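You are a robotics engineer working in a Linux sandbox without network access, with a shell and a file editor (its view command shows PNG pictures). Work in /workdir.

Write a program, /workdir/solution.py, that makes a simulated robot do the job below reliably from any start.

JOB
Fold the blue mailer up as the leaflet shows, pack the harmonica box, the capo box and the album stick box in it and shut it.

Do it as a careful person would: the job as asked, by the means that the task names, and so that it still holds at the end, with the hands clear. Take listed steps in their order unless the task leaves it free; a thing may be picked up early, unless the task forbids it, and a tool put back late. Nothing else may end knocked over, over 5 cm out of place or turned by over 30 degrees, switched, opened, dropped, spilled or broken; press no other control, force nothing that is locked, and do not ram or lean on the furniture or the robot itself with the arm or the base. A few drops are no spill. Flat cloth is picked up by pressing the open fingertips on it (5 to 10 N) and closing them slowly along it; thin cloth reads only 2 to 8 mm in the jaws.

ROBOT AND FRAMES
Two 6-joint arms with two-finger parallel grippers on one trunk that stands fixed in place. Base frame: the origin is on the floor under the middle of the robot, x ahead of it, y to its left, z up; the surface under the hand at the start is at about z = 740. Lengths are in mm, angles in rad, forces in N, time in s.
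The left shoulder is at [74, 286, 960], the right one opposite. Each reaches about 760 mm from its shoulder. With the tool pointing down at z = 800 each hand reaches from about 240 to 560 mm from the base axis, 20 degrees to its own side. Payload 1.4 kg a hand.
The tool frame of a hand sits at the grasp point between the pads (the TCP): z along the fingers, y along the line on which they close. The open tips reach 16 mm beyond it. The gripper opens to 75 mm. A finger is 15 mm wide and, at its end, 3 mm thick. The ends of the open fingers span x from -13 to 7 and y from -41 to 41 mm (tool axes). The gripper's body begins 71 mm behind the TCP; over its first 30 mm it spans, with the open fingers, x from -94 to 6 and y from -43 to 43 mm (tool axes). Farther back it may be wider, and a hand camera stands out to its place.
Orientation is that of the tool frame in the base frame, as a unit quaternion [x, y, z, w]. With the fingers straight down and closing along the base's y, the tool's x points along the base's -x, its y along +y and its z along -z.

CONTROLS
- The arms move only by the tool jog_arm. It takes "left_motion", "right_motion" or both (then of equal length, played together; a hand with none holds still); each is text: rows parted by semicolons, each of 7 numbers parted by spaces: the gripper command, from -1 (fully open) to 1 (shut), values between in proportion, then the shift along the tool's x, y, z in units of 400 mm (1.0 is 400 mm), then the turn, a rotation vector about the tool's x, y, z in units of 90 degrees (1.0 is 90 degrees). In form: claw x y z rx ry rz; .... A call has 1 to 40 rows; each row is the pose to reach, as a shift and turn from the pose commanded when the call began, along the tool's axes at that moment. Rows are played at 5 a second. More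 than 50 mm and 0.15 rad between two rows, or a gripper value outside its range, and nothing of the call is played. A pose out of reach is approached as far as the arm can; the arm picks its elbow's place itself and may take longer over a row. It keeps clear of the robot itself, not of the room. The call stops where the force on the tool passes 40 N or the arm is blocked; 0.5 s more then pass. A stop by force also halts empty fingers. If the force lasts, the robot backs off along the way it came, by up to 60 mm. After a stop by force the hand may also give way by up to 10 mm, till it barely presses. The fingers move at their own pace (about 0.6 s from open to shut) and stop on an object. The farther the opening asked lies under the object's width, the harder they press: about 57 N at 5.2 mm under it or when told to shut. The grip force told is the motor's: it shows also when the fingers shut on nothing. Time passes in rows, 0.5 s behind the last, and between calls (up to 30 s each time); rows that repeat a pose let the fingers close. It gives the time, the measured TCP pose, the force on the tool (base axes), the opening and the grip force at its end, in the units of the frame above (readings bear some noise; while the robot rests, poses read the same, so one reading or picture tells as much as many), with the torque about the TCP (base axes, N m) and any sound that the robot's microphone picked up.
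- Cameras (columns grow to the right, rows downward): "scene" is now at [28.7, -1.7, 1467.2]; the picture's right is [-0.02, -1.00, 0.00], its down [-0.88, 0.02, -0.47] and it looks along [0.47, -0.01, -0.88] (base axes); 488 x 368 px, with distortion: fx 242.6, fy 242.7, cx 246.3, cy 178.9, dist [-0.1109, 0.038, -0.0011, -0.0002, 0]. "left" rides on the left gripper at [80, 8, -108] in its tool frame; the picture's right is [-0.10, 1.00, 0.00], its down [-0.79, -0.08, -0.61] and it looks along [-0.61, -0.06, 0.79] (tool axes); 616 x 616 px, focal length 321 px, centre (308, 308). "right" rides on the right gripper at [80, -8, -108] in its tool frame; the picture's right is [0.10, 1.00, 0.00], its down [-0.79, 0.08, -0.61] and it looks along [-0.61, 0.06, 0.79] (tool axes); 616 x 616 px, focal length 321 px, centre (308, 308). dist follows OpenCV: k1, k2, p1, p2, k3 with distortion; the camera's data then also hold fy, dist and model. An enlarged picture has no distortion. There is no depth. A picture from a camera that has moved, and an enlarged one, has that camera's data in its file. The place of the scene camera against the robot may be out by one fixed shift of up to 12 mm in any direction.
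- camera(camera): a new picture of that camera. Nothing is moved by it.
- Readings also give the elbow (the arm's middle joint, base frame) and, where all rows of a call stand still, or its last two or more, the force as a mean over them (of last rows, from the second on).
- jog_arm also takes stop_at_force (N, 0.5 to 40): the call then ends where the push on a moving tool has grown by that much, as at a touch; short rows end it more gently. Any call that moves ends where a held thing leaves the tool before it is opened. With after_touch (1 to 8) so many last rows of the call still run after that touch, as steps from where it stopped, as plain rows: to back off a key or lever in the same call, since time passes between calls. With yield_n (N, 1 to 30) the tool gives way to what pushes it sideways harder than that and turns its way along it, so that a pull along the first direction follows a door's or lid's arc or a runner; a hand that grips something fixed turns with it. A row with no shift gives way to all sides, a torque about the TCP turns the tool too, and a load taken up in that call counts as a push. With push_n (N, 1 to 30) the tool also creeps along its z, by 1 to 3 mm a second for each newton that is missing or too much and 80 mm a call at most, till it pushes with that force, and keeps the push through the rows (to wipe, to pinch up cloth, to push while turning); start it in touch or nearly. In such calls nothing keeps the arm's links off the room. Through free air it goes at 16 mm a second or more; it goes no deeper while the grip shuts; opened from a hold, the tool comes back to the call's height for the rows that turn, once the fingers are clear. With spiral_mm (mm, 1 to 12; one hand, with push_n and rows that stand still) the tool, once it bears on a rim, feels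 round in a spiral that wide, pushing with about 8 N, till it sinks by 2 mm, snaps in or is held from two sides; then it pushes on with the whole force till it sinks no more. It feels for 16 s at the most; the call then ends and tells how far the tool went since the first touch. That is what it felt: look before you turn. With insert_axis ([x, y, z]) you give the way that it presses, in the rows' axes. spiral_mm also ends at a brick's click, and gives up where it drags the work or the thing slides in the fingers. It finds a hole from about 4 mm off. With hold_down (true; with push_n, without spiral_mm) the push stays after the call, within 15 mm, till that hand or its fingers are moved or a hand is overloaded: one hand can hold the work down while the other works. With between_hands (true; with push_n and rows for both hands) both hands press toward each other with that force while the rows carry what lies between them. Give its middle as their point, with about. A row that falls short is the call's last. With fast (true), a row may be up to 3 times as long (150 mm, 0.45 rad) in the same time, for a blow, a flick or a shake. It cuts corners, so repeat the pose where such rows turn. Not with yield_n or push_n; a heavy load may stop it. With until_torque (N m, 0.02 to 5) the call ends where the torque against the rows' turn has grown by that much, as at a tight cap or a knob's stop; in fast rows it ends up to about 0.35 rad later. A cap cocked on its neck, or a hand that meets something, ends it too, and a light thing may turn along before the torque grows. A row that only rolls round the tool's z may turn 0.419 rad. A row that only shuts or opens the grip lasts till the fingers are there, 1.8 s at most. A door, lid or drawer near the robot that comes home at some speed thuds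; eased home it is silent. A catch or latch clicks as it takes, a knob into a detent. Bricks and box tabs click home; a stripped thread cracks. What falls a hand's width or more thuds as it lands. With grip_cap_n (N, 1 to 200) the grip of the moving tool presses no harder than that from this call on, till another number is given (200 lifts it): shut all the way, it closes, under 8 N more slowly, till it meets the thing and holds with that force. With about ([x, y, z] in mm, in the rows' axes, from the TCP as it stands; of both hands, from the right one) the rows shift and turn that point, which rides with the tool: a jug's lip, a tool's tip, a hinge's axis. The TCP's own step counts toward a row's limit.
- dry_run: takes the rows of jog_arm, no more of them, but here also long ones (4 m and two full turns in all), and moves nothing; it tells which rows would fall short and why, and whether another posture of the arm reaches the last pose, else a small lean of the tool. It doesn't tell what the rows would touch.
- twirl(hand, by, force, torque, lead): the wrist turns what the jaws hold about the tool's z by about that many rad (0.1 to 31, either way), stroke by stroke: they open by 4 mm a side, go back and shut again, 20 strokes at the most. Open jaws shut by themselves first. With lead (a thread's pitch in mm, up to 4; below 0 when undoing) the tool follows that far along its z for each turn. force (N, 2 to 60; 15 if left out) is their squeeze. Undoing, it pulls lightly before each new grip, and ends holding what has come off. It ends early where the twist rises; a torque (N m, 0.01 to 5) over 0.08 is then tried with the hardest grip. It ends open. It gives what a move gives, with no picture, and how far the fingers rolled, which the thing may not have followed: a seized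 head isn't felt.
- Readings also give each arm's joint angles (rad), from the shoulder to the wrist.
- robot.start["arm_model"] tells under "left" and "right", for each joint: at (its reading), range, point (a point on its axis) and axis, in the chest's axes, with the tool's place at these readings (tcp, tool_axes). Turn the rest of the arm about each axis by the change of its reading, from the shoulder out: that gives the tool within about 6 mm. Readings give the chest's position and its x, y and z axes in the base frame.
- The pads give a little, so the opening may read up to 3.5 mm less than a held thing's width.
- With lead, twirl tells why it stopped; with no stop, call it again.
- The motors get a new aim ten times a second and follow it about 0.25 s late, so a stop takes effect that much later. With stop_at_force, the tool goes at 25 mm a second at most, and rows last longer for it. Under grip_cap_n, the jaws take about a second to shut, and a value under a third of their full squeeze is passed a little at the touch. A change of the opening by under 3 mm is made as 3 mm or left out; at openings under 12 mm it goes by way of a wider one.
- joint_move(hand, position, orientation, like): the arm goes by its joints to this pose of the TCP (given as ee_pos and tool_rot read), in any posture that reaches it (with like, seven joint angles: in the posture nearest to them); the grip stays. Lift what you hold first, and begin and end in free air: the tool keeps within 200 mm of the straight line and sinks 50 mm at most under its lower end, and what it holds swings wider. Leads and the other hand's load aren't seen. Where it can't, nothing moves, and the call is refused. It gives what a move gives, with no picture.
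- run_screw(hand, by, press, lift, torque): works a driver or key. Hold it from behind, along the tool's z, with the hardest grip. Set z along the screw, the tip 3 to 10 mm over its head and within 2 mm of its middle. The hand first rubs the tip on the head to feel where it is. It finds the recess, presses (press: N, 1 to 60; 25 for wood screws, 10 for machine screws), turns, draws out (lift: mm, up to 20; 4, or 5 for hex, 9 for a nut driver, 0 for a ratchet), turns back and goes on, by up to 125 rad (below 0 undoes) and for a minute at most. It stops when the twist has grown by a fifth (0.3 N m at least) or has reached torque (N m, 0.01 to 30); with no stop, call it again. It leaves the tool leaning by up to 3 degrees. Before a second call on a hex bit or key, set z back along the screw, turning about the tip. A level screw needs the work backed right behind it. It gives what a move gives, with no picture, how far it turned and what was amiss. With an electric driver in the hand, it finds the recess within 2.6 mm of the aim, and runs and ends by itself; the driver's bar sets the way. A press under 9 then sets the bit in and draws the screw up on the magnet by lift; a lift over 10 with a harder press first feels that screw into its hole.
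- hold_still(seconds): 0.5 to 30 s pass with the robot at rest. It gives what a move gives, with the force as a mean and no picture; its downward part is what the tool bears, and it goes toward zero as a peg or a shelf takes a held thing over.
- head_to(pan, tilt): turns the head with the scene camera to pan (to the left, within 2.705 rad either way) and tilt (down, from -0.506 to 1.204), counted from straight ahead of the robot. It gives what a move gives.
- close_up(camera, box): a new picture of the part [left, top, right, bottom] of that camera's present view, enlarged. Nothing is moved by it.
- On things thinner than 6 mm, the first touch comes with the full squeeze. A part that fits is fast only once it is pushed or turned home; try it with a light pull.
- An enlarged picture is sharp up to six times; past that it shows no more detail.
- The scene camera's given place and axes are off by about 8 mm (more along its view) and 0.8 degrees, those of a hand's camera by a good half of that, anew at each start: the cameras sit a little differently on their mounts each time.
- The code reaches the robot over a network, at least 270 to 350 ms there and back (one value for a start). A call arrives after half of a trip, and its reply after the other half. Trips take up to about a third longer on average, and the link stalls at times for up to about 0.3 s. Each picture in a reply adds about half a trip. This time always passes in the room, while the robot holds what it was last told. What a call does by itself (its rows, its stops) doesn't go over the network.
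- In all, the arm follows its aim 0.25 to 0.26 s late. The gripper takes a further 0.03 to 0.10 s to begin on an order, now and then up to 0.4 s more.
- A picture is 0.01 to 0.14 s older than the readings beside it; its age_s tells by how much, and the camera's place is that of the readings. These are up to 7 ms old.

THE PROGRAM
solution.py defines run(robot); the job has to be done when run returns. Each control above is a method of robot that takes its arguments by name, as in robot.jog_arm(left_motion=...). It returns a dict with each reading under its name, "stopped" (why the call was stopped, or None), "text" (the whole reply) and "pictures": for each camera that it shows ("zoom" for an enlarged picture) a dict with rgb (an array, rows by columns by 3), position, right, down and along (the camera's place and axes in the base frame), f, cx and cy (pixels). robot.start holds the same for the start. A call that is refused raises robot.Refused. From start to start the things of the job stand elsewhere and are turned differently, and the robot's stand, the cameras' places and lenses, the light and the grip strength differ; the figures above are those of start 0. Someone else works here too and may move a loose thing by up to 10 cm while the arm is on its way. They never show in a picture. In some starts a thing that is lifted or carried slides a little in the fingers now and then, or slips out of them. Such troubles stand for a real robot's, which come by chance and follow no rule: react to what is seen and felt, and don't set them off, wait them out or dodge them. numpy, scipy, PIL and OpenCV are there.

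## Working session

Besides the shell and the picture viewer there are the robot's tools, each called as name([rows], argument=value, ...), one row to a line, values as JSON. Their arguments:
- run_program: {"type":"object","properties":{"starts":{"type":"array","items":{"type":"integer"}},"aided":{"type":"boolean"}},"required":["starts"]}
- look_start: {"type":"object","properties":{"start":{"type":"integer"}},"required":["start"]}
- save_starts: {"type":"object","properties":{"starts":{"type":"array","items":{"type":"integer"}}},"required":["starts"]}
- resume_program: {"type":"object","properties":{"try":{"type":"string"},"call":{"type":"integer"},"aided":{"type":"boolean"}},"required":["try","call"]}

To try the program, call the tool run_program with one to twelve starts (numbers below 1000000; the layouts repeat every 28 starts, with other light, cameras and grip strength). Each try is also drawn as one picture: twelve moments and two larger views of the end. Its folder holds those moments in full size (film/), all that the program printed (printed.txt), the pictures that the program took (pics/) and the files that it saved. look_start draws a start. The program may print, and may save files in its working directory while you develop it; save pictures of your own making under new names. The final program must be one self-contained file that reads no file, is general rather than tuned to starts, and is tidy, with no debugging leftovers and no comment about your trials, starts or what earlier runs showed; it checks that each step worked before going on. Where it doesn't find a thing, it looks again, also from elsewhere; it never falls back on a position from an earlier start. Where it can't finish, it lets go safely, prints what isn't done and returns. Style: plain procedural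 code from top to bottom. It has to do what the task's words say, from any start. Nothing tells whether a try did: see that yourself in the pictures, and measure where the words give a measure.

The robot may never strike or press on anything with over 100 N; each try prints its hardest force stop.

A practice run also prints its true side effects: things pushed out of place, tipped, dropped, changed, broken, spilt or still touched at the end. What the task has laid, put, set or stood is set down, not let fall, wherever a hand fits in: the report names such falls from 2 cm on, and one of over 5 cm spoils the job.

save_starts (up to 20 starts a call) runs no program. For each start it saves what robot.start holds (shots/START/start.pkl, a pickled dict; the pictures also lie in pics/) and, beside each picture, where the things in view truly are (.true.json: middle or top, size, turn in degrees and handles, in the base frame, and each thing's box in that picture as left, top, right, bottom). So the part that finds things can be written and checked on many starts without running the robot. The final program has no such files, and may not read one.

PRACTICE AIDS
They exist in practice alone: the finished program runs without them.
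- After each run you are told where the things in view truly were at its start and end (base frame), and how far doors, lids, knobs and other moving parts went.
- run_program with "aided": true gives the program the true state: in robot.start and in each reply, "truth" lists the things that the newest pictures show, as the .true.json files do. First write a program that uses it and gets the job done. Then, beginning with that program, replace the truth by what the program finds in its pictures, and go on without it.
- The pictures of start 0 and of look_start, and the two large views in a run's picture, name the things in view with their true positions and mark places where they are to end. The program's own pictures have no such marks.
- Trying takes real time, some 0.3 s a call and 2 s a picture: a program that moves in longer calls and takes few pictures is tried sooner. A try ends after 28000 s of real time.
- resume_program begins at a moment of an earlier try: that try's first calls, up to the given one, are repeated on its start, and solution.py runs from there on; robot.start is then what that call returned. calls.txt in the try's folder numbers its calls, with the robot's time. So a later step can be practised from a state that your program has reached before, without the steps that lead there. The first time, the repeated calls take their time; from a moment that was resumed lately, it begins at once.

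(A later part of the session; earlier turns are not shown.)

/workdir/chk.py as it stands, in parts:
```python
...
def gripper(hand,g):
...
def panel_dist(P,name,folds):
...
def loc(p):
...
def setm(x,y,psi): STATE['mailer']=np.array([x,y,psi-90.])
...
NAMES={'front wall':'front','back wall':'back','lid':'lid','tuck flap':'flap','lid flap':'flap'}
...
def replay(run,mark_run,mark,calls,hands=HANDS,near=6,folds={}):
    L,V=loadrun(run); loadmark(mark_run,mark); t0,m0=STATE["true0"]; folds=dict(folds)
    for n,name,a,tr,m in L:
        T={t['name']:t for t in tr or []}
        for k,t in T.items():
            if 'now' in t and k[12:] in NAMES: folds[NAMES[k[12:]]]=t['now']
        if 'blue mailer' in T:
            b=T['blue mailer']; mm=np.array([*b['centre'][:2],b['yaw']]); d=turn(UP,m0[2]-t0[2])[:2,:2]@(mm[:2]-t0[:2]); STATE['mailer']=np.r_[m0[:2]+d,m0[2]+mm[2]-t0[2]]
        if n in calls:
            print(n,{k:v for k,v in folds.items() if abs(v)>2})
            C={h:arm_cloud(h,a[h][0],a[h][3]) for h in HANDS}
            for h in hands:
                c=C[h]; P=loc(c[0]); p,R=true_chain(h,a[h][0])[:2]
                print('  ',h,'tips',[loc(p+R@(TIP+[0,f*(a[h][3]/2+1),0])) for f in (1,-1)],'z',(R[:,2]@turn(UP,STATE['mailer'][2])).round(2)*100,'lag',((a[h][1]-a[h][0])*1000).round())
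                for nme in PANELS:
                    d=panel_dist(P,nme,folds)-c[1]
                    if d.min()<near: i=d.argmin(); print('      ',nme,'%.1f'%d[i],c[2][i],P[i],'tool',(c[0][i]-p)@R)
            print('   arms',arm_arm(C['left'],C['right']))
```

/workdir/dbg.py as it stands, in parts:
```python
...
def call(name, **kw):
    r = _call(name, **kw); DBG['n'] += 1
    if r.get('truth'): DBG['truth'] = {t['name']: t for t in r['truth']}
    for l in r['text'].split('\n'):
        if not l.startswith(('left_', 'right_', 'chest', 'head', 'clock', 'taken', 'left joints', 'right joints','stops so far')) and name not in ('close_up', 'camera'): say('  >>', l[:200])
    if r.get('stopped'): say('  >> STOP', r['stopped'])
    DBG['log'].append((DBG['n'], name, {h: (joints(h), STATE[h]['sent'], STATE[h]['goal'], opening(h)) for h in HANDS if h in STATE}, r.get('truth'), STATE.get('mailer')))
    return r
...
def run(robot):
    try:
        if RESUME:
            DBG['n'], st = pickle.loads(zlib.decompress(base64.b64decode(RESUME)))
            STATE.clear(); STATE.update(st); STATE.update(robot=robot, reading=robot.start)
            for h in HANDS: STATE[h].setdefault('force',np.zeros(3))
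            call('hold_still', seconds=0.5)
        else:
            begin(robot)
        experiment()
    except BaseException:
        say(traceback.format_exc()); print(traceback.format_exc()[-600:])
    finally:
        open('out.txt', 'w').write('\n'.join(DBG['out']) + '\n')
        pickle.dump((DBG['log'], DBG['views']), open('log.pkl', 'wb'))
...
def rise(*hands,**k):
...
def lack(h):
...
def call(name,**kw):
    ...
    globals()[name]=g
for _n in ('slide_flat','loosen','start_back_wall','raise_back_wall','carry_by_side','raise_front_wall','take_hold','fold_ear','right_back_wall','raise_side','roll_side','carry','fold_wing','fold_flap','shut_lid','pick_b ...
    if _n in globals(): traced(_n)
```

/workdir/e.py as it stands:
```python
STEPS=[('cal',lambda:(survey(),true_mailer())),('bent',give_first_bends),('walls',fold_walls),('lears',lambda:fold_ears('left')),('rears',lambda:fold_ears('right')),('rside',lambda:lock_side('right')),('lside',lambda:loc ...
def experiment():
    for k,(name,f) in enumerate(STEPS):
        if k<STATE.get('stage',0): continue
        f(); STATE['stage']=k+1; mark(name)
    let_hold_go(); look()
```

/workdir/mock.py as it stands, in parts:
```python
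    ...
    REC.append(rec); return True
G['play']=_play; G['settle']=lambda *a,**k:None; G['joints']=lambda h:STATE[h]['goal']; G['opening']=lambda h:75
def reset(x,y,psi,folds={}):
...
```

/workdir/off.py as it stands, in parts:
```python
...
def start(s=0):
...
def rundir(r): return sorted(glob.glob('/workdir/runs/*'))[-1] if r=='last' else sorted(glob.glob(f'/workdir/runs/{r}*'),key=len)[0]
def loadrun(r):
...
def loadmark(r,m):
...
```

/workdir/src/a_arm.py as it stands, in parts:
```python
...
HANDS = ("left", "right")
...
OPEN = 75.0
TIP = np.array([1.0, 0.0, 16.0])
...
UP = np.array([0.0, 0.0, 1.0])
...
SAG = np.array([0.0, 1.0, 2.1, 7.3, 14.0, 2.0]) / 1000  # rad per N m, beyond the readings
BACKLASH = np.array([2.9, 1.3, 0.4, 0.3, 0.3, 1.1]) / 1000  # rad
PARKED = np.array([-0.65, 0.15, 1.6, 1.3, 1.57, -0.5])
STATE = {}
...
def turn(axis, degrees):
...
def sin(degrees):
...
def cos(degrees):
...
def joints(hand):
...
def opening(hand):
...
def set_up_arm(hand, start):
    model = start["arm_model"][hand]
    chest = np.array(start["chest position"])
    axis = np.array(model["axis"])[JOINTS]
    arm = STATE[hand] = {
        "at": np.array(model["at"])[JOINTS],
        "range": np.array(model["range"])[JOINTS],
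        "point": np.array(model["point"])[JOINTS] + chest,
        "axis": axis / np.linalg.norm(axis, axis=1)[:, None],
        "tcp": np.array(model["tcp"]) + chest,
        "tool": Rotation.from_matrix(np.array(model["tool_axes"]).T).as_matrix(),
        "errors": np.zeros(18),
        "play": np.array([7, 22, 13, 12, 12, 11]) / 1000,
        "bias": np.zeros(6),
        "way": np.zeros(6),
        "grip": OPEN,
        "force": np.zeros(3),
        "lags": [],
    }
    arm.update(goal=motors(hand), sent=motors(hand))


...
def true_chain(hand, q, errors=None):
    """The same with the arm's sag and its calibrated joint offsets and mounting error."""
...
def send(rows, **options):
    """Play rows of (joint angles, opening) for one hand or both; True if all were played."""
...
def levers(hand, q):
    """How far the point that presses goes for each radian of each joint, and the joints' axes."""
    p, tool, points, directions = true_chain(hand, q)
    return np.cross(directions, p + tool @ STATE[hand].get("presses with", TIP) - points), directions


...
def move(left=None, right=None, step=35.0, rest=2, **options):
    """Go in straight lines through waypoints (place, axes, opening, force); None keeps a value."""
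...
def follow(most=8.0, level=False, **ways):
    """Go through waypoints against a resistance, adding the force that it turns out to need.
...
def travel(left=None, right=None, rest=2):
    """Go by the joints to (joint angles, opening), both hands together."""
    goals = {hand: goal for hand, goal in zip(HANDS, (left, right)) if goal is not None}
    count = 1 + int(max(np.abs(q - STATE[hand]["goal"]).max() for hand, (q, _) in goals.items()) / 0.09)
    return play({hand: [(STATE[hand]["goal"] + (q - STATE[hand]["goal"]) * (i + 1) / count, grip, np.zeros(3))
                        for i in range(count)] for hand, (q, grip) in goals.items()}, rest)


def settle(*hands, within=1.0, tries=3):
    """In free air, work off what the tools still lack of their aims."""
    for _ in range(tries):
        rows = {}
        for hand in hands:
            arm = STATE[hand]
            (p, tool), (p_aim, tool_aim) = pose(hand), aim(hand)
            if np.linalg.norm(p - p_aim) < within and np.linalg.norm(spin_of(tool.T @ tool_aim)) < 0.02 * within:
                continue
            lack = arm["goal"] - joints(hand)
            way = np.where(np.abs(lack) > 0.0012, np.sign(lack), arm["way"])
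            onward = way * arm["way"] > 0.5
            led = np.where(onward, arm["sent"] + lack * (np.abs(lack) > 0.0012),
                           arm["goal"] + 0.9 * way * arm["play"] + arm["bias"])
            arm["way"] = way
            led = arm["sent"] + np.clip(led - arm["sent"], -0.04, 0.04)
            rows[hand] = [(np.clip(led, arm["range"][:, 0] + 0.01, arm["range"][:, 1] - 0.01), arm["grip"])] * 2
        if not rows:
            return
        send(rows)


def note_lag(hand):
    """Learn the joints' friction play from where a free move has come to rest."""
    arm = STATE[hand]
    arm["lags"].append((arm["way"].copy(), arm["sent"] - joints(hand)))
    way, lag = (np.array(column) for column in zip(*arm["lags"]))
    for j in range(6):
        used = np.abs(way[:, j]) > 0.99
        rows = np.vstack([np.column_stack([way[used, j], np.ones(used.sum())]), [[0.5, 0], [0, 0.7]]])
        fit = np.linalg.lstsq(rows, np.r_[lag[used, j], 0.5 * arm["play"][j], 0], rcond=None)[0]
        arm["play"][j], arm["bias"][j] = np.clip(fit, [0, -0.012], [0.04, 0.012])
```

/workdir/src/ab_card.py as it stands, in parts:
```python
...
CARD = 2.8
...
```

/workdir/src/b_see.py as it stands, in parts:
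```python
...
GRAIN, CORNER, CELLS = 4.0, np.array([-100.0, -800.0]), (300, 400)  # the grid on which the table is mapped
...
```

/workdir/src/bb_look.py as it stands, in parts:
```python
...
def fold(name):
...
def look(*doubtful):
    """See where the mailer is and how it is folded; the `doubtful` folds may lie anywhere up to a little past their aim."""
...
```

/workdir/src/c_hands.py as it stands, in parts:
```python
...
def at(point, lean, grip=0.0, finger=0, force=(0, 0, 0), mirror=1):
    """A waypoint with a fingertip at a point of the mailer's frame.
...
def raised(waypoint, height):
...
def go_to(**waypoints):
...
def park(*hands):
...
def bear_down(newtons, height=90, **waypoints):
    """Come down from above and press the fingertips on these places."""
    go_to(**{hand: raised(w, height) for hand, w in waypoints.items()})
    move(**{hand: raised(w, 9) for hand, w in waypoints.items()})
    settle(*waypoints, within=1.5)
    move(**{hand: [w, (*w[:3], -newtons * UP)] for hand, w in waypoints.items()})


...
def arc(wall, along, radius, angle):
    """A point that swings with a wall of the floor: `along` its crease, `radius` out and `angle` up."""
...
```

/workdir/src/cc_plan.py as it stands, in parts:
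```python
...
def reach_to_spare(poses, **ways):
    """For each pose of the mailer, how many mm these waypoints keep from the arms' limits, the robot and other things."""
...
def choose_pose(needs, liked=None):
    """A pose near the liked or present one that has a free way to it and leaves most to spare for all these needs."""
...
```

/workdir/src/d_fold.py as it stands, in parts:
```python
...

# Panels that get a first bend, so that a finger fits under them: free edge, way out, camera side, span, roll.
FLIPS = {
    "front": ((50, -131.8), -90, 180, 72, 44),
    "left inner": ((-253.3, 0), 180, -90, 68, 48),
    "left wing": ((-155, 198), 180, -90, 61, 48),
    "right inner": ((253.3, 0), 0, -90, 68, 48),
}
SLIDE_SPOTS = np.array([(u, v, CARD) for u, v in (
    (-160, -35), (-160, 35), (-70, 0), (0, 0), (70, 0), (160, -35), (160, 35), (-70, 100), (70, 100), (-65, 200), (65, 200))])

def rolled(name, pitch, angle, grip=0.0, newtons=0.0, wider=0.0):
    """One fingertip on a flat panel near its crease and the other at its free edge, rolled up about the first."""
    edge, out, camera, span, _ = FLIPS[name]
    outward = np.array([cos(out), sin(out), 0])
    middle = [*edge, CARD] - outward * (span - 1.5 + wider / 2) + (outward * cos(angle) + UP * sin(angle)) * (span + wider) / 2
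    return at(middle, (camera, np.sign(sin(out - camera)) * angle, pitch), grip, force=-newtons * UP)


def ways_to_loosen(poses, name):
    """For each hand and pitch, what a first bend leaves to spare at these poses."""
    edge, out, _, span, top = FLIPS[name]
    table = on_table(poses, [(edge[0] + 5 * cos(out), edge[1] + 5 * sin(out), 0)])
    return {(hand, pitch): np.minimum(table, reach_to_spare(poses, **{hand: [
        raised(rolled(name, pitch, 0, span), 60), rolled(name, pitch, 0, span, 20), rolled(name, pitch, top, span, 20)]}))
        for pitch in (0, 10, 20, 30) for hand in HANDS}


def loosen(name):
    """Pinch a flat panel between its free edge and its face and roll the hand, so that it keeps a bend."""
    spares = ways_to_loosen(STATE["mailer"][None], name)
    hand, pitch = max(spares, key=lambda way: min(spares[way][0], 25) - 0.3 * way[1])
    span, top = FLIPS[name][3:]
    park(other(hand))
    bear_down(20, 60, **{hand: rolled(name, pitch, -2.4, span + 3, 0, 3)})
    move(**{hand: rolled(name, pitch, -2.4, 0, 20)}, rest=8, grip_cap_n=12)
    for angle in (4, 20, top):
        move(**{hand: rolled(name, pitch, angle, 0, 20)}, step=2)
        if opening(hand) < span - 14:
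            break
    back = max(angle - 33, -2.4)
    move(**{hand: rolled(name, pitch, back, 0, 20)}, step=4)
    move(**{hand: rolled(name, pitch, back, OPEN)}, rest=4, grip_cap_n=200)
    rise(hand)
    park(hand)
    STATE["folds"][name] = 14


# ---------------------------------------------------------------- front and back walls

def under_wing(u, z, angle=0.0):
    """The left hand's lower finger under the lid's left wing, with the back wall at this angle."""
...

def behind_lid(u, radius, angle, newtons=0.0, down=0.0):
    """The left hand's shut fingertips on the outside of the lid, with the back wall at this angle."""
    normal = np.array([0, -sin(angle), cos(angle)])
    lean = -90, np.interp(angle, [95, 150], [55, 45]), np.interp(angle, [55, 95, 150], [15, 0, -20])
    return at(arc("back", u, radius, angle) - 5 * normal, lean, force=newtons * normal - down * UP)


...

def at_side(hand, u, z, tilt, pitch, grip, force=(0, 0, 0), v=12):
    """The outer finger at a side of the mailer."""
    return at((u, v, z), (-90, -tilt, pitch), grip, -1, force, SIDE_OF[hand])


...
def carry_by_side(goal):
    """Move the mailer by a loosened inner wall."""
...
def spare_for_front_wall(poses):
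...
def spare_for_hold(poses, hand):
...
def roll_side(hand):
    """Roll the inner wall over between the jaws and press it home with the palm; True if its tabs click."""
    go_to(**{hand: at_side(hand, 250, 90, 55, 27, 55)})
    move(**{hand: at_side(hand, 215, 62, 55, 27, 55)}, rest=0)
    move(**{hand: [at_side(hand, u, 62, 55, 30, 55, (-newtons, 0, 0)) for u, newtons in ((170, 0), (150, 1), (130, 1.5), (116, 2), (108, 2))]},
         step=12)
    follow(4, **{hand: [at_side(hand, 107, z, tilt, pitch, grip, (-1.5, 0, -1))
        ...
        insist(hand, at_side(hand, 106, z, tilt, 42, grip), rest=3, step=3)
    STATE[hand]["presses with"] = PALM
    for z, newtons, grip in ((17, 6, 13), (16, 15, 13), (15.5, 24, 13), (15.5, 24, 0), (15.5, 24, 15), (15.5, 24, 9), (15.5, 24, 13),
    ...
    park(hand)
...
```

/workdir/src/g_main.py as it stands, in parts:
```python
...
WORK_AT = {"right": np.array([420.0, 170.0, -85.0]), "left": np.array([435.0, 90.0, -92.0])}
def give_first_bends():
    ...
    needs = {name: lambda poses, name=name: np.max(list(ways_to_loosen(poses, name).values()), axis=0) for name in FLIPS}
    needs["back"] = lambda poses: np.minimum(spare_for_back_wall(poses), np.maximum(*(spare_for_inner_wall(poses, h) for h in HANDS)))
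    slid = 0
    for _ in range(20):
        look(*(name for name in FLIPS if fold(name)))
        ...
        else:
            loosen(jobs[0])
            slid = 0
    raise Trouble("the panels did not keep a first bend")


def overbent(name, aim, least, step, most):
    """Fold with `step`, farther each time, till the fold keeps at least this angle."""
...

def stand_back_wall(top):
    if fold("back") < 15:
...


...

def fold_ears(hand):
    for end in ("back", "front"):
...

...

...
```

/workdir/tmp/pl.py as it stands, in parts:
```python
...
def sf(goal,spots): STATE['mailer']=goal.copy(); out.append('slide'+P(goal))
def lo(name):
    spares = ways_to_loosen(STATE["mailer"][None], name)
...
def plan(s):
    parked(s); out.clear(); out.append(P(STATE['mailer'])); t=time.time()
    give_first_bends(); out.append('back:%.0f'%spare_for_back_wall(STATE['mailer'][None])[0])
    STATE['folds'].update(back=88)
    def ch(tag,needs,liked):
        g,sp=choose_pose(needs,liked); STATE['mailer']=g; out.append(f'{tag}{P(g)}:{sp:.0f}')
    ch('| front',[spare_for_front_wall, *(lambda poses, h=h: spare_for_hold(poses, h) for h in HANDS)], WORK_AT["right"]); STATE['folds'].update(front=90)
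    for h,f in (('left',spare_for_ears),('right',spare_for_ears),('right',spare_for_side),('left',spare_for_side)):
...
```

```bash
cd /workdir; cat > tl.py <<'EOF'
# timeline: tl.py run a b [hands] [markrun mark]
from chk import *
run,a,b=sys.argv[1],int(sys.argv[2]),int(sys.argv[3]); hands=[h for h in HANDS if h[0] in (sys.argv[4] if len(sys.argv)>4 else 'lr')]
start(0); L,V=loadrun(run)
if len(sys.argv)>5: loadmark(sys.argv[5],sys.argv[6])
else: loadmark(run,os.path.basename(sorted(glob.glob(rundir(run)+'/mark_*'),key=os.path.getmtime)[0])[5:-4]) if (os:=__import__('os')) else 0
t0,m0=STATE['true0']; folds={}; last={}; mm=None
for n,name,A,tr,m,*more in L:
    T={t['name']:t for t in tr or []}
    for k,t in T.items():
        if 'now' in t and k[12:] in NAMES: folds[NAMES[k[12:]]]=t['now']
    if 'blue mailer' in T:
        q=T['blue mailer']; x=np.array([*q['centre'][:2],q['yaw']]); d=turn(UP,m0[2]-t0[2])[:2,:2]@(x[:2]-t0[:2]); mm=np.r_[m0[:2]+d,m0[2]+x[2]-t0[2]]; tilt=q['tilt']
    if a<=n<=b and name not in ('camera','close_up'):
        STATE['mailer']=m; s=f'{n} off {np.r_[loc([*mm[:2],0])[:2],mm[2]-m[2]].round().astype(int)}{" t%d"%tilt if tilt else ""} '; STATE['mailer']=mm
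        for h in hands:
            q,sent,goal,op=A[h]; p,R=true_chain(h,q)[:2]; pg,Rg=true_chain(h,goal)[:2]
            if np.abs(q-PARKED).max()<0.1: continue
            tips=[loc(p+R@(TIP+[0,f*op/2,0])) for f in ((1,-1) if op>4 else (0,))]
            s+=f'| {h[0]} '+' '.join('(%.0f %.0f %.1f)'%tuple(t) for t in tips)+' op%.0f lack'%op+'(%.0f %.0f %.0f) '%tuple((pg+Rg@TIP-p-R@TIP)@turn(UP,mm[2]))
            if more: s+='F(%.0f %.0f %.0f) '%tuple(more[0][h]@turn(UP,mm[2]))
        s+=' '.join(f"{''.join(w[0] for w in k.split()) if ' ' in k else k}={v:.0f}" for k,v in folds.items() if abs(v-last.get(k,0))>1.5)
        last.update({k:v for k,v in folds.items() if abs(v-last.get(k,0))>1.5}); print(s)
    elif n<a: last=dict(folds)
EOF
sed -i "s/r.get('truth'), STATE.get('mailer')))/r.get('truth'), np.array(STATE.get('mailer',0)), {h: np.array(STATE['reading'].get(h+'_mean force',STATE['reading'][h+'_ft_force'])) for h in HANDS}))/" dbg.py
sed -i 's/for n,name,a,tr,m in L/for n,name,a,tr,m,*_ in L/' chk.py tv.py
python3 tl.py 053 61 70; python3 tl.py 053 99 108; python3 tl.py 053 128 136; python3 tl.py 053 212 221;  python3 tl.py 053 243 296
```

```text
61 off [0 0 0] | l (46 -63 59.5) (46 -138 57.3) op75 lack(4 4 3) 
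62 off [0 0 0] | l (47 -64 8.3) (46 -139 5.8) op75 lack(3 5 3) 
63 off [0 0 0] | l (51 -59 11.6) (51 -134 8.6) op75 lack(-2 -1 0) 
64 off [0 0 0] | l (48 -60 10.5) (48 -135 7.5) op75 lack(2 1 1) 
65 off [0 0 0] | l (50 -59 12.1) (50 -134 8.9) op75 lack(0 -1 -0) 
66 off [0 0 0] | l (46 -63 1.8) (46 -138 -0.1) op75 lack(3 4 0) 
67 off [ 0 -1  0] | l (46 -68 1.8) (46 -134 0.1) op66 lack(4 5 0) 
68 off [ 0 -1  0] | l (48 -66 4.0) (48 -131 8.3) op66 lack(2 3 -1) front=5
69 off [ 0 -1  0] | l (48 -65 4.1) (48 -111 19.5) op49 lack(2 -6 3) front=0
70 off [ 0 -2  0] | l (47 -82 5.0) (47 -98 3.9) op16 lack(3 -5 -3) 
99 off [ 0 -1  1] | l (46 -63 59.3) (45 -139 57.4) op75 lack(4 4 3) 
100 off [0 0 1] | l (47 -65 9.4) (46 -140 7.0) op75 lack(2 4 2) 
101 off [0 0 1] | l (49 -61 10.4) (48 -136 7.1) op75 lack(0 0 1) 
102 off [0 0 1] | l (51 -58 13.3) (50 -133 9.6) op75 lack(-2 -2 -1) 
103 off [0 0 1] | l (45 -62 10.3) (45 -137 7.3) op75 lack(4 1 1) 
104 off [0 0 1] | l (43 -65 0.9) (42 -140 -0.7) op75 lack(6 5 1) 
105 off [ 1 -2  0] | l (44 -64 2.2) (45 -133 0.5) op70 lack(5 4 -0) 
106 off [ 1 -2  0] | l (45 -62 4.0) (46 -132 8.5) op70 lack(4 2 -1) front=8
107 off [ 1 -1  0] | l (45 -61 4.7) (46 -126 27.6) op69 lack(4 -0 -1) front=24
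108 off [ 1 -1  0] | l (46 -58 3.6) (46 -108 50.9) op69 lack(4 -3 1) front=48
128 off [0 0 0] | l (-157 192 58.3) (-93 191 60.3) op64 lack(-1 6 2) 
129 off [0 0 0] | l (-156 195 7.8) (-93 195 10.2) op64 lack(-2 2 1) 
130 off [0 0 0] | l (-158 196 6.5) (-94 196 9.2) op64 lack(-0 1 3) 
131 off [0 0 0] | l (-159 198 8.3) (-96 198 10.9) op64 lack(1 -1 1) 
132 off [0 0 0] | l (-158 198 9.1) (-94 198 12.0) op64 lack(0 -1 -0) 
133 off [0 0 0] | l (-158 193 -1.2) (-95 193 1.4) op64 lack(1 4 1) 
134 off [-1  0  0] | l (-156 193 -1.5) (-105 194 0.8) op50 lack(5 3 2) 
135 off [-1  0  0] | l (-135 194 2.4) (-108 194 1.0) op27 lack(-4 3 3) 
136 off [-1  0  0] | l (-119 195 1.8) op0 lack(-6 2 -0) 
212 off [0 1 0] | l (-159 192 56.5) (-95 191 58.6) op64 lack(1 6 4) 
213 off [0 1 0] | l (-158 194 5.4) (-95 194 8.0) op64 lack(1 3 4) 
214 off [0 1 0] | l (-158 197 7.4) (-95 197 9.7) op64 lack(1 0 2) 
215 off [0 1 0] | l (-157 197 7.2) (-93 197 9.9) op64 lack(-0 1 2) 
216 off [0 1 0] | l (-157 197 7.4) (-93 197 10.1) op64 lack(-1 0 2) 
217 off [1 0 0] | l (-159 196 -1.2) (-95 196 1.3) op64 lack(0 1 1) 
218 off [0 1 0] | l (-157 196 -0.4) (-95 196 1.9) op62 lack(0 1 1) 
219 off [0 1 0] | l (-156 196 3.7) (-96 196 0.8) op60 lack(1 2 3) lw=4
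220 off [0 1 0] | l (-151 196 20.3) (-94 196 1.5) op59 lack(-1 2 2) lw=21
221 off [0 1 0] | l (-132 198 44.5) (-92 197 1.2) op59 lack(-3 -0 3) lw=50
243 off [0 0 0] | l (-201 200 58.7) (-171 200 85.4) op40 lack(2 -1 2) | r (34 -6 86.2) op0 lack(1 6 7) 
244 off [0 0 0] | l (-201 200 58.9) (-171 200 85.6) op40 lack(1 -1 2) | r (32 -3 10.3) op0 lack(4 3 2) 
245 off [0 0 0] | l (-200 200 58.9) (-170 200 85.6) op40 lack(0 -1 2) | r (36 -0 9.9) op0 lack(-1 -0 2) 
246 off [0 0 0] | l (-200 200 58.9) (-170 200 85.6) op40 lack(0 -1 2) | r (36 -0 9.9) op0 lack(-1 -0 2) 
247 off [0 0 0] | l (-200 200 59.4) (-170 200 86.1) op40 lack(0 -2 1) | r (38 -2 6.8) op0 lack(-2 2 5) 
248 off [0 0 0] | l (-200 200 58.9) (-170 200 85.6) op40 lack(0 -2 2) | r (36 1 2.3) op0 lack(-1 -1 1) 
249 off [0 0 0] | l (-183 200 7.4) (-163 200 41.9) op40 lack(4 -1 1) | r (37 1 1.5) op0 lack(-1 -1 1) 
250 off [0 0 0] | l (-181 200 7.7) (-161 200 42.3) op40 lack(1 -2 0) | r (36 1 1.9) op0 lack(-1 -1 1) 
251 off [0 0 0] | l (-179 199 8.2) (-159 199 42.9) op40 lack(-1 -0 -0) | r (36 1 1.9) op0 lack(-1 -1 1) 
252 off [0 0 0] | l (-124 197 2.6) (-105 198 37.4) op40 lack(3 1 1) | r (36 1 2.1) op0 lack(-1 -1 1) 
253 off [0 0 0] | l (-116 192 16.8) (-96 188 51.2) op40 lack(0 5 5) | r (36 1 2.4) op0 lack(-1 -1 0) lw=30 back=2
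254 off [ 0  3 -1] | l (-111 184 37.2) (-91 176 70.6) op40 lack(2 3 6) | r (36 -1 1.7) op0 lack(-1 -2 1) lw=36 back=9 lid=3
255 off [ 1  5 -2] | l (-109 177 58.9) (-88 163 90.4) op40 lack(4 -0 4) | r (35 -0 2.3) op0 lack(-1 -3 0) lw=43 back=17 lid=6
256 off [ 1  5 -2] | l (-106 166 76.8) (-85 148 105.7) op40 lack(1 -1 4) | r (35 -0 2.3) op0 lack(-1 -3 0) back=26
257 off [ 1  5 -3] | l (-109 152 93.6) (-87 130 119.5) op40 lack(1 -2 4) | r (35 1 1.8) op0 lack(-1 -4 1) back=35
258 off [ 2  6 -3] | l (-109 135 107.6) (-87 110 129.8) op40 lack(2 -1 4) | r (35 -0 1.8) op0 lack(-1 -4 1) back=44
259 off [ 2  6 -3] | l (-109 118 118.5) (-87 90 136.7) op40 lack(3 -2 4) | r (35 -0 1.8) op0 lack(-1 -4 1) back=53
260 off [ 2  6 -3] | l (-109 118 119.4) (-86 89 137.5) op40 lack(3 -2 4) | r (35 -0 1.8) op0 lack(-1 -4 1) 
261 off [ 2  6 -3] | l (-212 173 55.1) (-191 161 86.9) op40 lack(6 -2 0) | r (35 -0 2.0) op0 lack(-1 -4 1) lw=23 back=23
262 off [ 2  7 -4] | l (-101 177 11.5) op0 lack(4 3 8) | r (35 -0 1.1) op0 lack(-1 -4 2) lw=32 back=21 lid=-1
263 off [ 2  8 -4] | l (-100 169 43.3) op0 lack(3 1 8) | r (34 -0 2.0) op0 lack(-1 -5 1) lw=46 back=28
264 off [ 3  9 -5] | l (-101 157 74.2) op0 lack(2 -2 1) | r (34 -0 1.9) op0 lack(-1 -6 1) lw=54 back=35
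265 off [ 3 10 -5] | l (-101 138 92.8) op0 lack(3 -0 3) | r (35 -0 2.1) op0 lack(-2 -7 1) lw=52 back=47 lid=2
266 off [ 3 11 -6] | l (-102 114 107.2) op0 lack(7 -3 -0) | r (35 -0 2.1) op0 lack(-2 -7 1) lw=48 back=60 lid=4
267 off [ 4 10 -6] | l (-90 88 112.0) op0 lack(1 -2 -2) | r (34 -0 2.1) op0 lack(-2 -7 1) lw=30 back=78
268 off [ 4 10 -6] | l (-80 60 112.0) op0 lack(-2 2 -5) | r (34 -0 2.2) op0 lack(-2 -7 1) lw=26 back=92
269 off [ 4 10 -6] | l (-75 47 107.5) op0 lack(-2 -5 -8) | r (34 -0 2.2) op0 lack(-2 -7 1) rbe=-6 back=98 lid=7
270 off [ 4 10 -6] | l (-75 47 107.5) op0 lack(-2 -4 -8) | r (34 -0 2.2) op0 lack(-2 -7 1) 
271 off [ 4 10 -6] | l (-103 150 67.8) op0 lack(0 0 0) | r (34 -0 1.6) op0 lack(-2 -7 1) rbe=-1 back=57 lid=2
272 off [ 4 10 -6] | l (-103 150 67.8) op0 lack(0 0 0) | r (33 2 66.1) op0 lack(-1 -9 -13) 
273 off [ 4 10 -6] | l (-104 151 67.9) op0 lack(2 -1 0) | r (69 -32 63.0) op0 lack(-1 1 -0) 
274 off [ 4 10 -5] | l (-102 153 67.9) op0 lack(2 -1 0) | r (67 -33 9.7) op0 lack(0 1 2) lw=28
275 off [ 4 10 -5] | l (-102 153 67.9) op0 lack(2 -1 0) | r (66 -32 10.4) op0 lack(1 -0 1) 
276 off [ 4 10 -5] | l (-102 153 67.9) op0 lack(2 -1 0) | r (68 -36 7.8) op0 lack(-1 3 4) 
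277 off [ 4 10 -5] | l (-102 154 68.3) op0 lack(2 -2 -0) | r (68 -33 9.7) op0 lack(-1 1 2) 
278 off [ 4 10 -5] | l (-102 154 68.3) op0 lack(2 -2 -0) | r (66 -29 4.0) op0 lack(1 -4 -1) 
279 off [ 4 10 -5] | l (-100 136 96.4) op0 lack(1 -2 2) | r (67 -28 3.3) op0 lack(0 -4 -1) lw=36 back=60
280 off [ 4 10 -5] | l (-94 104 104.7) op0 lack(2 3 4) | r (66 -28 3.6) op0 lack(1 -4 -1) lw=42 back=70
281 off [ 4 10 -6] | l (-90 78 109.6) op0 lack(3 1 -0) | r (67 -27 3.6) op0 lack(1 -4 -1) lw=27 back=84
282 off [ 4 10 -6] | l (-80 53 106.6) op0 lack(-0 1 -2) | r (67 -27 3.7) op0 lack(1 -5 -1) back=97
283 off [ 4 10 -6] | l (-72 30 96.2) op0 lack(-2 4 0) | r (67 -27 3.8) op0 lack(1 -4 -1) back=111
284 off [ 4 10 -6] | l (-70 18 91.9) op0 lack(-1 -4 1) | r (67 -27 3.8) op0 lack(1 -4 -1) back=118
285 off [ 4 10 -6] | l (-68 -2 85.0) op0 lack(-1 -2 -0) | r (67 -27 3.8) op0 lack(1 -4 -1) back=130
286 off [  8 -61  15] | l (-53 88 83.1) op0 lack(1 2 2) | r (192 -41 40.6) op0 lack(-5 -3 -5) back=75
287 off [  9 -64  17] | l (-55 88 64.8) op0 lack(5 1 10) | r (188 -45 41.2) op0 lack(-2 -2 -5) back=72
288 off [ 11 -67  18] | l (-55 88 63.2) op0 lack(3 -1 6) | r (186 -45 41.2) op0 lack(-2 -2 -5) 
289 off [ 12 -70  19] | l (-54 88 59.7) op0 lack(1 -3 4) | r (185 -45 41.2) op0 lack(-2 -2 -5) 
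290 off [ 14 -74  20] | l (-55 86 52.1) op0 lack(2 -1 5) | r (183 -45 41.1) op0 lack(-2 -1 -5) back=70
291 off [ 15 -75  20] | l (-55 84 47.8) op0 lack(0 -2 3) | r (183 -43 41.1) op0 lack(-2 -1 -5) 
292 off [ 14 -76  21] | l (-53 85 48.2) op0 lack(0 -2 2) | r (183 -46 40.8) op0 lack(-2 -1 -5) 
293 off [ 15 -76  21] | l (-54 86 48.2) op0 lack(-0 -1 2) | r (182 -45 40.8) op0 lack(-2 -1 -5) 
294 off [ 15 -76  21] | l (-54 86 48.2) op0 lack(-0 -1 2) | r (182 -46 41.1) op0 lack(-2 -0 -5) 
295 off [ 16 -78  22] | l (-134 246 103.6) op0 lack(1 -0 2) | r (181 -47 41.2) op0 lack(-2 -0 -5) 
296 off [ 16 -78  22] back=64
```

```bash
cd /workdir; cat > tmp/bl.py <<'EOF'
import sys; sys.path.insert(0,'/workdir')
from chk import *
start(0); STATE['low']=STATE['tall']=np.full(CELLS,999.)
Ms=np.array([(330,170,-75),(420,140,-75),(340,100,-80),(400,200,-70),(330,230,-65)],float)
setm(400,150,15); GP,tag=gripper('right',0); GP=GP[::2]; tag=tag[::2]
GP=np.vstack([GP,[[-44,0,z] for z in (-110,-140,-166)]]); rad=np.r_[np.zeros(len(tag)),31,31,31]
def job(a):
    u,v,cam,tilt,pit=a
    w=at((u,v,CARD),(cam,tilt,pit),force=(0,0,-18)); sp=reach_to_spare(Ms,right=[w])
    if np.sort(sp)[1]<-8: return None
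    P=loc(w[0]+GP@w[1].T); far=np.r_[tag!='tip',True,True,True]
    low=min((P[far,2]-rad[far]).min()+3,*[(panel_dist(P[far],n,{'front':17,'right inner':17})-rad[far]).min() for n in ('front','right front ear','right inner')])
    if low<2: return None
    top=min((panel_dist(P,n,{'back':b})-rad).min() for b in (120,140,152) for n in ('right wing','right back ear','lid','flap'))
    return (top,low,sp.round(),a)
from multiprocessing import Pool
import itertools
with Pool(2) as p: R=[r for r in p.map(job,list(itertools.product((70,85,98,115,130),(-50,-35),(-110,-90,-70,-50,0,20,40,60,80,100),(-52,-45,45,52),(-15,0,12,25))),20) if r]
for u in (70,85,98,115,130):
    for r in sorted([r for r in R if r[3][0]==u],key=lambda r:-min(r[0],r[1]+5))[:4]: print('%.0f %.0f'%r[:2],r[2],r[3])
EOF
OMP_NUM_THREADS=1 python3 tmp/bl.py
```

```text
-1 4 [-4. 31. -7. 34. 24.] (70, -50, 40, 45, 25)
-2 8 [28. 97. 20. 83. 68.] (70, -35, -70, -52, 25)
-4 10 [31. 83. 23. 52. 69.] (70, -50, -90, -52, 0)
-4 6 [29. 79. 23. 47. 63.] (70, -50, -110, -45, -15)
-1 6 [32. 94. 22. 85. 74.] (85, -35, -70, -52, 25)
-1 8 [ 4. 94. -5. 93. 43.] (85, -50, -90, -52, 12)
-1 9 [65. 51. 55. 20. 41.] (85, -35, -70, -52, 12)
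-1 5 [-3. 42. -4. 44. 24.] (85, -35, 40, 45, 12)
-0 3 [ 5.  1.  0.  4. 11.] (98, -35, 60, 52, 0)
-1 5 [ -8.  82. -15.  81.  31.] (98, -35, -90, -52, 25)
-1 9 [-2. 88. -9. 86. 34.] (98, -50, -110, -45, 0)
-1 15 [63. 56. 52. 25. 45.] (98, -35, -70, -45, 12)
0 6 [ 4. 17. -3. 22. 29.] (115, -50, 40, 52, 25)
-0 3 [10. -4.  3. -1.  6.] (115, -35, 60, 52, 0)
-0 5 [ 36. 108.  24.  90.  81.] (115, -35, -70, -45, 25)
-1 11 [ 23. 113.  14.  94.  65.] (115, -35, -90, -45, 12)
9 6 [ 8. 10. -0. 16. 24.] (130, -50, 40, 52, 25)
2 4 [ 14. -10.   6.  -5.   1.] (130, -35, 60, 52, 0)
2 11 [22.  8. 14. 14. 22.] (130, -35, 40, 52, 25)
1 3 [ 25. 106.  12. 107.  74.] (130, -50, -70, -45, 25)
```

```bash
cd /workdir; python3 - <<'EOF'
s=open('src/a_arm.py').read()
a=s.index('def settle('); b=s.index('def note_lag')
s=s[:a]+'''def settle(*hands, within=1.0, tries=3):
    """In free air, work off what the tools still lack of their aims, and lead the joints that much more from here on."""
    for attempt in range(tries + 1):
        rows = {}
        for hand in hands:
            arm = STATE[hand]
            short = np.clip(arm["goal"] - joints(hand), -0.02, 0.02)
            arm["play"] = np.clip(arm["play"] + arm["way"] * short / 2, 0, 0.05)
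            arm["bias"] = np.clip(arm["bias"] + np.abs(arm["way"]) * short / 2, -0.03, 0.03)
            if np.linalg.norm(lack(hand)) > within and attempt < tries:
                arm["way"] = np.where(np.abs(short) > 0.0015, np.sign(short), arm["way"])
                led = arm["goal"] + arm["way"] * arm["play"] + arm["bias"]
                rows[hand] = [(np.clip(led, arm["range"][:, 0] + 0.01, arm["range"][:, 1] - 0.01), arm["grip"])] * 3
        if not rows:
            return
        send(rows)
        hands = list(rows)


'''+s[b:]
s=s.replace('''    count = 1 + int(max(np.abs(q - STATE[hand]["goal"])''','''    for hand in goals:
        STATE[hand]["play"], STATE[hand]["bias"] = STATE[hand]["usual"].copy()
    count = 1 + int(max(np.abs(q - STATE[hand]["goal"])''')
s=s.replace('''        "play": np.array([7, 22, 13, 12, 12, 11]) / 1000,
        "bias": np.zeros(6),
''','''        "usual": np.array([PLAY, np.zeros(6)]),
        "play": PLAY,
        "bias": np.zeros(6),
''')
s=s.replace('''BACKLASH =''','''PLAY = np.array([7, 22, 13, 12, 12, 11]) / 1000  # rad by which friction holds each joint back
BACKLASH =''',1)
s=s.replace('''np.r_[lag[used, j], 0.5 * arm["play"][j], 0], rcond=None)[0]
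        arm["play"][j], arm["bias"][j] = np.clip(fit''','''np.r_[lag[used, j], 0.5 * PLAY[j], 0], rcond=None)[0]
        arm["usual"][:, j] = np.clip(fit''')
s=s.replace('"lags": [],','"lags": [],\n        "presses with": TIP,').replace('STATE[hand].get("presses with", TIP)','STATE[hand]["presses with"]')
open('src/a_arm.py','w').write(s)

s=open('src/d_fold.py').read()
a=s.index('# Panels that get'); b=s.index('SLIDE_SPOTS')
s=s[:a]+'''# Panels that get a first bend, so that a finger fits under them: free edge, way out, camera side, span, roll.
FLIPS = {
    "front": ((50, -131.8), -90, 180, 70, 44),
    "left inner": ((-253.3, 0), 180, -90, 68, 48),
    "left wing": ((-155, 198), 180, -90, 61, 48),
    "right inner": ((253.3, 0), 0, -90, 68, 48),
}
'''+s[b:]
a=s.index('def rolled('); b=s.index('def ways_to_loosen')
s=s[:a]+'''def rolled(name, pitch, angle, grip=0.0, newtons=0.0, shift=0.0):
    """One fingertip on a flat panel near its crease and the other at its free edge, rolled up about the first."""
    edge, out, camera, span, _ = FLIPS[name]
    outward = np.array([cos(out), sin(out), 0])
    middle = [*edge, CARD] + outward * (shift - span) + (outward * cos(angle) + UP * sin(angle)) * span / 2
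    return at(middle, (camera, np.sign(sin(out - camera)) * angle, pitch), grip, force=-newtons * UP)


'''+s[b:]
a=s.index('def loosen('); b=s.index('# ---------------------------------------------------------------- front and back')
s=s[:a]+'''def loosen(name, shift):
    """Pinch a flat panel between its free edge and its face and roll the hand, so that it keeps a bend.

    The hand aims `shift` mm outward; gives the shift that the jaws' opening then calls for.
    """
    spares = ways_to_loosen(STATE["mailer"][None], name)
    hand, pitch = max(spares, key=lambda way: min(spares[way][0], 25) - 0.3 * way[1])
    span, top = FLIPS[name][3:]
    bear_down(20, 60, **{hand: rolled(name, pitch, -2.4, min(span + 10, OPEN), 0, shift)})
    move(**{hand: (None, None, span - 15.0)}, rest=8, grip_cap_n=12)
    short, angle = span - opening(hand), 0
    if short < 5:
        for angle in (4, 20, top):
            move(**{hand: rolled(name, pitch, angle, span - 15.0, 20, shift)}, step=2)
            if opening(hand) < span - 12:
                break
        angle = max(angle - 33, -2.4)
        move(**{hand: rolled(name, pitch, angle, span - 15.0, 20, shift)}, step=4)
        STATE["folds"][name] = 14
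    move(**{hand: rolled(name, pitch, angle, min(span + 10, OPEN), 0, shift)}, rest=4, grip_cap_n=200)
    rise(hand, height=60)
    park(hand)
    return shift + (3 if short > 12 else -short / 2)


'''+s[b:]
a=s.index('def behind_lid('); b=s.index('def at_side(')
s=s[:a]+'''def behind_lid(angle, newtons=0.0, out=0.0):
    """The left hand's shut fingertips on the outside of the lid, with the back wall at this angle.

    They go down toward the lid's crease as the ears begin to rub, or the lid would bend instead.
    """
    normal = np.array([0, -sin(angle), cos(angle)])
    lean = -90, np.interp(angle, [95, 150], [55, 45]), np.interp(angle, [55, 85, 150], [15, 0, -20])
    spot = arc("back", np.interp(angle, [60, 120], [-82, -45]) - out, np.interp(angle, [100, 135], [135, 90]), angle)
    return at(spot - 5 * normal, lean, force=newtons * normal)


def beside_lid(v, z, grip=0.0):
    return at((-200, v, z), (-90, 42, 12), grip, 1)


def on_floor():
    return at((35, 0, CARD), (225, -48, 0), force=-15 * UP)


def on_outer_wall():
    return at((148, -40, CARD), (-75, -42, 12), force=-20 * UP)


def spare_to_lift_back_wall(poses):
    return reach_to_spare(poses, right=[on_floor(), raised(on_floor(), 90)],
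                          left=[under_wing(-180, 5), under_wing(-98, 2, 60), behind_lid(10, 0, 105), behind_lid(92)])


def lift_back_wall(top):
    """Lift the lid by its left wing and push on from behind, till the back wall keeps half its bend."""
    go_to(left=beside_lid(199, 60, 40))
    bear_down(15, right=on_floor())
    if fold("back") < 15:
        move(left=under_wing(-180, 7))
        settle("left")
        move(left=[under_wing(-175, 3), under_wing(-122, 3)], step=12)
        follow(2, left=[under_wing(np.interp(angle, [8, 24], [-116, -98]), 2, angle) for angle in np.linspace(8, 60, 7)])
        call("hold_still", seconds=3)
        move(left=[raised(under_wing(u, 2, angle), 0) for u, angle in ((-105, 45), (-115, 30), (-125, 22), (-195, 22))])
        STATE["folds"].update({"back": 24, "left wing": 23})
        look("back")
    if fold("back") > 15:
        push_back_wall(top, 3)
    rise("right", height=50)
    park(*HANDS)


def push_back_wall(top, seconds):
    """Come in behind the lid from the left, push the back wall to this angle and let it spring back."""
    start, rest = fold("back"), 0.66 * top - 9
    low = max(start - 14, 6)
    move(left=[behind_lid(low, 0, 108), behind_lid(low)], step=15)
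    for most, angles in ((3, np.arange(start, min(top, 130) - 5, 12)), (3 + 6 * (top > 130), [*np.arange(132, top - 2, 6), top, top])):
        follow(most, left=[behind_lid(angle, np.interp(angle, [start, start + 25, 120, 150], [0.5, 1.5, 2, 5])) for angle in angles])
    call("hold_still", seconds=seconds)
    move(left=[*(behind_lid(angle, (angle - rest) / 30) for angle in np.linspace(top - 15, rest, 4)),
               behind_lid(rest - 14), behind_lid(rest - 14, 0, 115)], step=15)
    STATE["folds"]["back"] = rest


def spare_for_back_wall(poses):
    return reach_to_spare(poses, right=[on_outer_wall()], left=[behind_lid(40), behind_lid(100), behind_lid(125, 2), behind_lid(150, 5)])


def raise_back_wall(top):
    """Fold the back wall far over, so that it springs back to upright."""
    go_to(left=beside_lid(150, 100))
    bear_down(20, 70, right=on_outer_wall())
    push_back_wall(top, 8)
    rise("right", height=60)
    park(*HANDS)


'''+s[b:]
open('src/d_fold.py','w').write(s)

s=open('src/c_hands.py').read()
s=s.replace('''    move(**{hand: raised(w, 9) for hand, w in waypoints.items()})
    settle(*waypoints, within=1.5)
    move(**{hand: [w, (*w[:3], -newtons * UP)] for hand, w in waypoints.items()})''','''    for above, within in ((20, 4), (8, 1.5)):
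        move(**{hand: raised(w, above) for hand, w in waypoints.items()})
        settle(*waypoints, within=within)
    move(**{hand: [raised(w, 0), (*w[:3], -newtons * UP)] for hand, w in waypoints.items()})''')
open('src/c_hands.py','w').write(s)

s=open('src/g_main.py').read()
s=s.replace('spare_for_back_wall(poses), np.max','spare_to_lift_back_wall(poses), np.max')
s=s.replace('''    slid = 0
    for _ in range(20):''','''    shifts, slid = dict.fromkeys(FLIPS, 1.0), 0
    for _ in range(24):''')
s=s.replace("            loosen(jobs[0])\n","            shifts[jobs[0]] = loosen(jobs[0], shifts[jobs[0]])\n")
a=s.index('def stand_back_wall'); b=s.index('def fold_ears')
s=s[:a]+'''def stand_where(*needs):
    """Carry the mailer by an inner wall to where there is room for these needs."""
    for _ in range(3):
        goal = choose_pose(needs, WORK_AT["right"])[0]
        if (goal == STATE["mailer"]).all():
            return
        carry_by_side(goal)
        look()


def fold_walls():
    def front(poses):
        return np.min([spare_for_front_wall(poses), *(spare_for_hold(poses, hand) for hand in HANDS)], axis=0)

    overbent("back", 92, 42, lift_back_wall, 98)
    together = choose_pose([spare_for_back_wall, front], WORK_AT["right"])[1] > 0
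    stand_where(spare_for_back_wall, *[front] * together)
    overbent("back", 150, 78, raise_back_wall, 156)
    stand_where(front)
    overbent("front", 140, 76, raise_front_wall, 150)


'''+s[b:]
s=s.replace("*[front] * together)","*([front] if together else []))")
open('src/g_main.py','w').write(s)
d=open('dbg.py').read().replace("'start_back_wall'","'lift_back_wall'")
d=d.replace("            for h in HANDS: STATE[h].setdefault('force',np.zeros(3))\n","            for h in HANDS: STATE[h].setdefault('usual',np.array([STATE[h]['play'],STATE[h]['bias']])); STATE[h].setdefault('presses with',TIP)\n")
open('dbg.py','w').write(d)
for f in ('tmp/mk.py','tmp/pl.py'):
    d=open(f).read().replace("'start_back_wall'","'lift_back_wall'").replace("def lo(name):","def lo(name,sh):").replace("spare_for_back_wall(STATE","spare_to_lift_back_wall(STATE").replace("ch('| front',[","ch('| front',[spare_for_back_wall,"); open(f,'w').write(d)
EOF
sed -i "s/G\['opening'\]=lambda h:75/G['opening']=lambda h:70/" mock.py
OMP_NUM_THREADS=1 python3 tmp/pl.py; python3 build.py e.py 053 cal
```

```text
1 (388,196,-33) slide(420,155,15) ff:l20:34 li:l0:65 lw:l30:28 ri:r30:26 back:15 | front(420,155,15):13 lears(450,140,5):9 rears(450,140,5):4 rside(420,245,5):12 lside(430,95,0):32 12s
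3 (288,220,7) lw:l0:36 ri:l0:1 slide(340,350,5) ff:l0:4 li:l0:20 slide(330,275,25) back:13 | front(430,170,5):14 lears(470,110,10):10 rears(430,185,0):10 rside(440,170,10):13 lside(440,95,0):29 16s
5 (320,104,-32) li:l0:88 lw:l20:37 slide(330,110,20) ff:l0:11 ri:r10:47 slide(330,170,15) back:-2 | front(430,170,5):14 lears(430,95,0):10 rears(420,170,5):21 rside(420,170,5):52 lside(440,95,0):29 16s
7 (452,196,16) slide(430,155,15) ff:l20:7 li:l0:59 lw:l30:19 ri:r30:35 back:7 | front(430,155,15):23 lears(440,110,-5):9 rears(420,170,5):21 rside(410,215,10):10 lside(430,95,0):32 11s
10 (312,120,-17) li:l0:45 slide(340,215,20) ff:l0:25 lw:l10:31 ri:l0:40 back:15 | front(430,170,5):14 lears(430,110,0):8 rears(420,170,5):21 rside(420,170,10):19 lside(440,95,0):29 12s
12 (336,60,-21) slide(350,140,10) ff:l0:17 li:l0:12 lw:l20:37 ri:l10:24 back:11 | front(430,170,5):14 lears(430,95,0):10 rears(420,170,5):21 rside(420,170,5):46 lside(440,95,0):29 11s
13 (316,264,4) slide(360,230,15) ff:l0:24 li:l0:5 lw:l20:62 ri:l0:40 back:4 | front(430,170,5):14 lears(450,95,5):11 rears(450,95,5):1 rside(420,170,5):9 lside(440,95,0):29 11s
14 (292,192,17) lw:l10:58 ri:l0:26 slide(340,110,10) ff:l0:10 li:l0:2 back:-2 | front(420,155,10):8 lears(430,95,0):10 rears(420,170,5):21 rside(420,170,5):46 lside(440,95,0):29 15s
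19 (300,200,-35) li:l0:74 slide(330,230,25) ff:l0:16 lw:l10:44 ri:l0:49 back:11 | front(430,170,5):14 lears(450,95,5):11 rears(420,170,5):13 rside(420,170,5):15 lside(430,95,0):32 11s
23 (452,124,29) slide(430,140,15) ff:l20:27 li:l0:56 lw:l30:12 ri:r30:47 back:17 | front(430,140,15):23 lears(440,95,0):20 rears(420,170,5):21 rside(420,170,5):12 lside(430,95,0):32 11s
25 (300,292,17) lw:l10:44 ri:l0:34 slide(320,290,30) ff:l0:6 slide(300,335,-5) li:l0:8 slide(320,290,30) back:12 | front(430,170,10):11 lears(470,125,10):9 rears(470,125,10):0 rside(440,170,10):12 lside(430,95,0):32 18s
26 (424,244,4) ff:l30:16 li:l0:85 slide(320,290,30) lw:l10:62 ri:l0:77 back:10 | front(430,230,10):12 lears(430,230,0):10 rears(430,230,0):2 rside(340,320,15):5 lside(430,95,0):26 14s
try 053_start0 call 48
```

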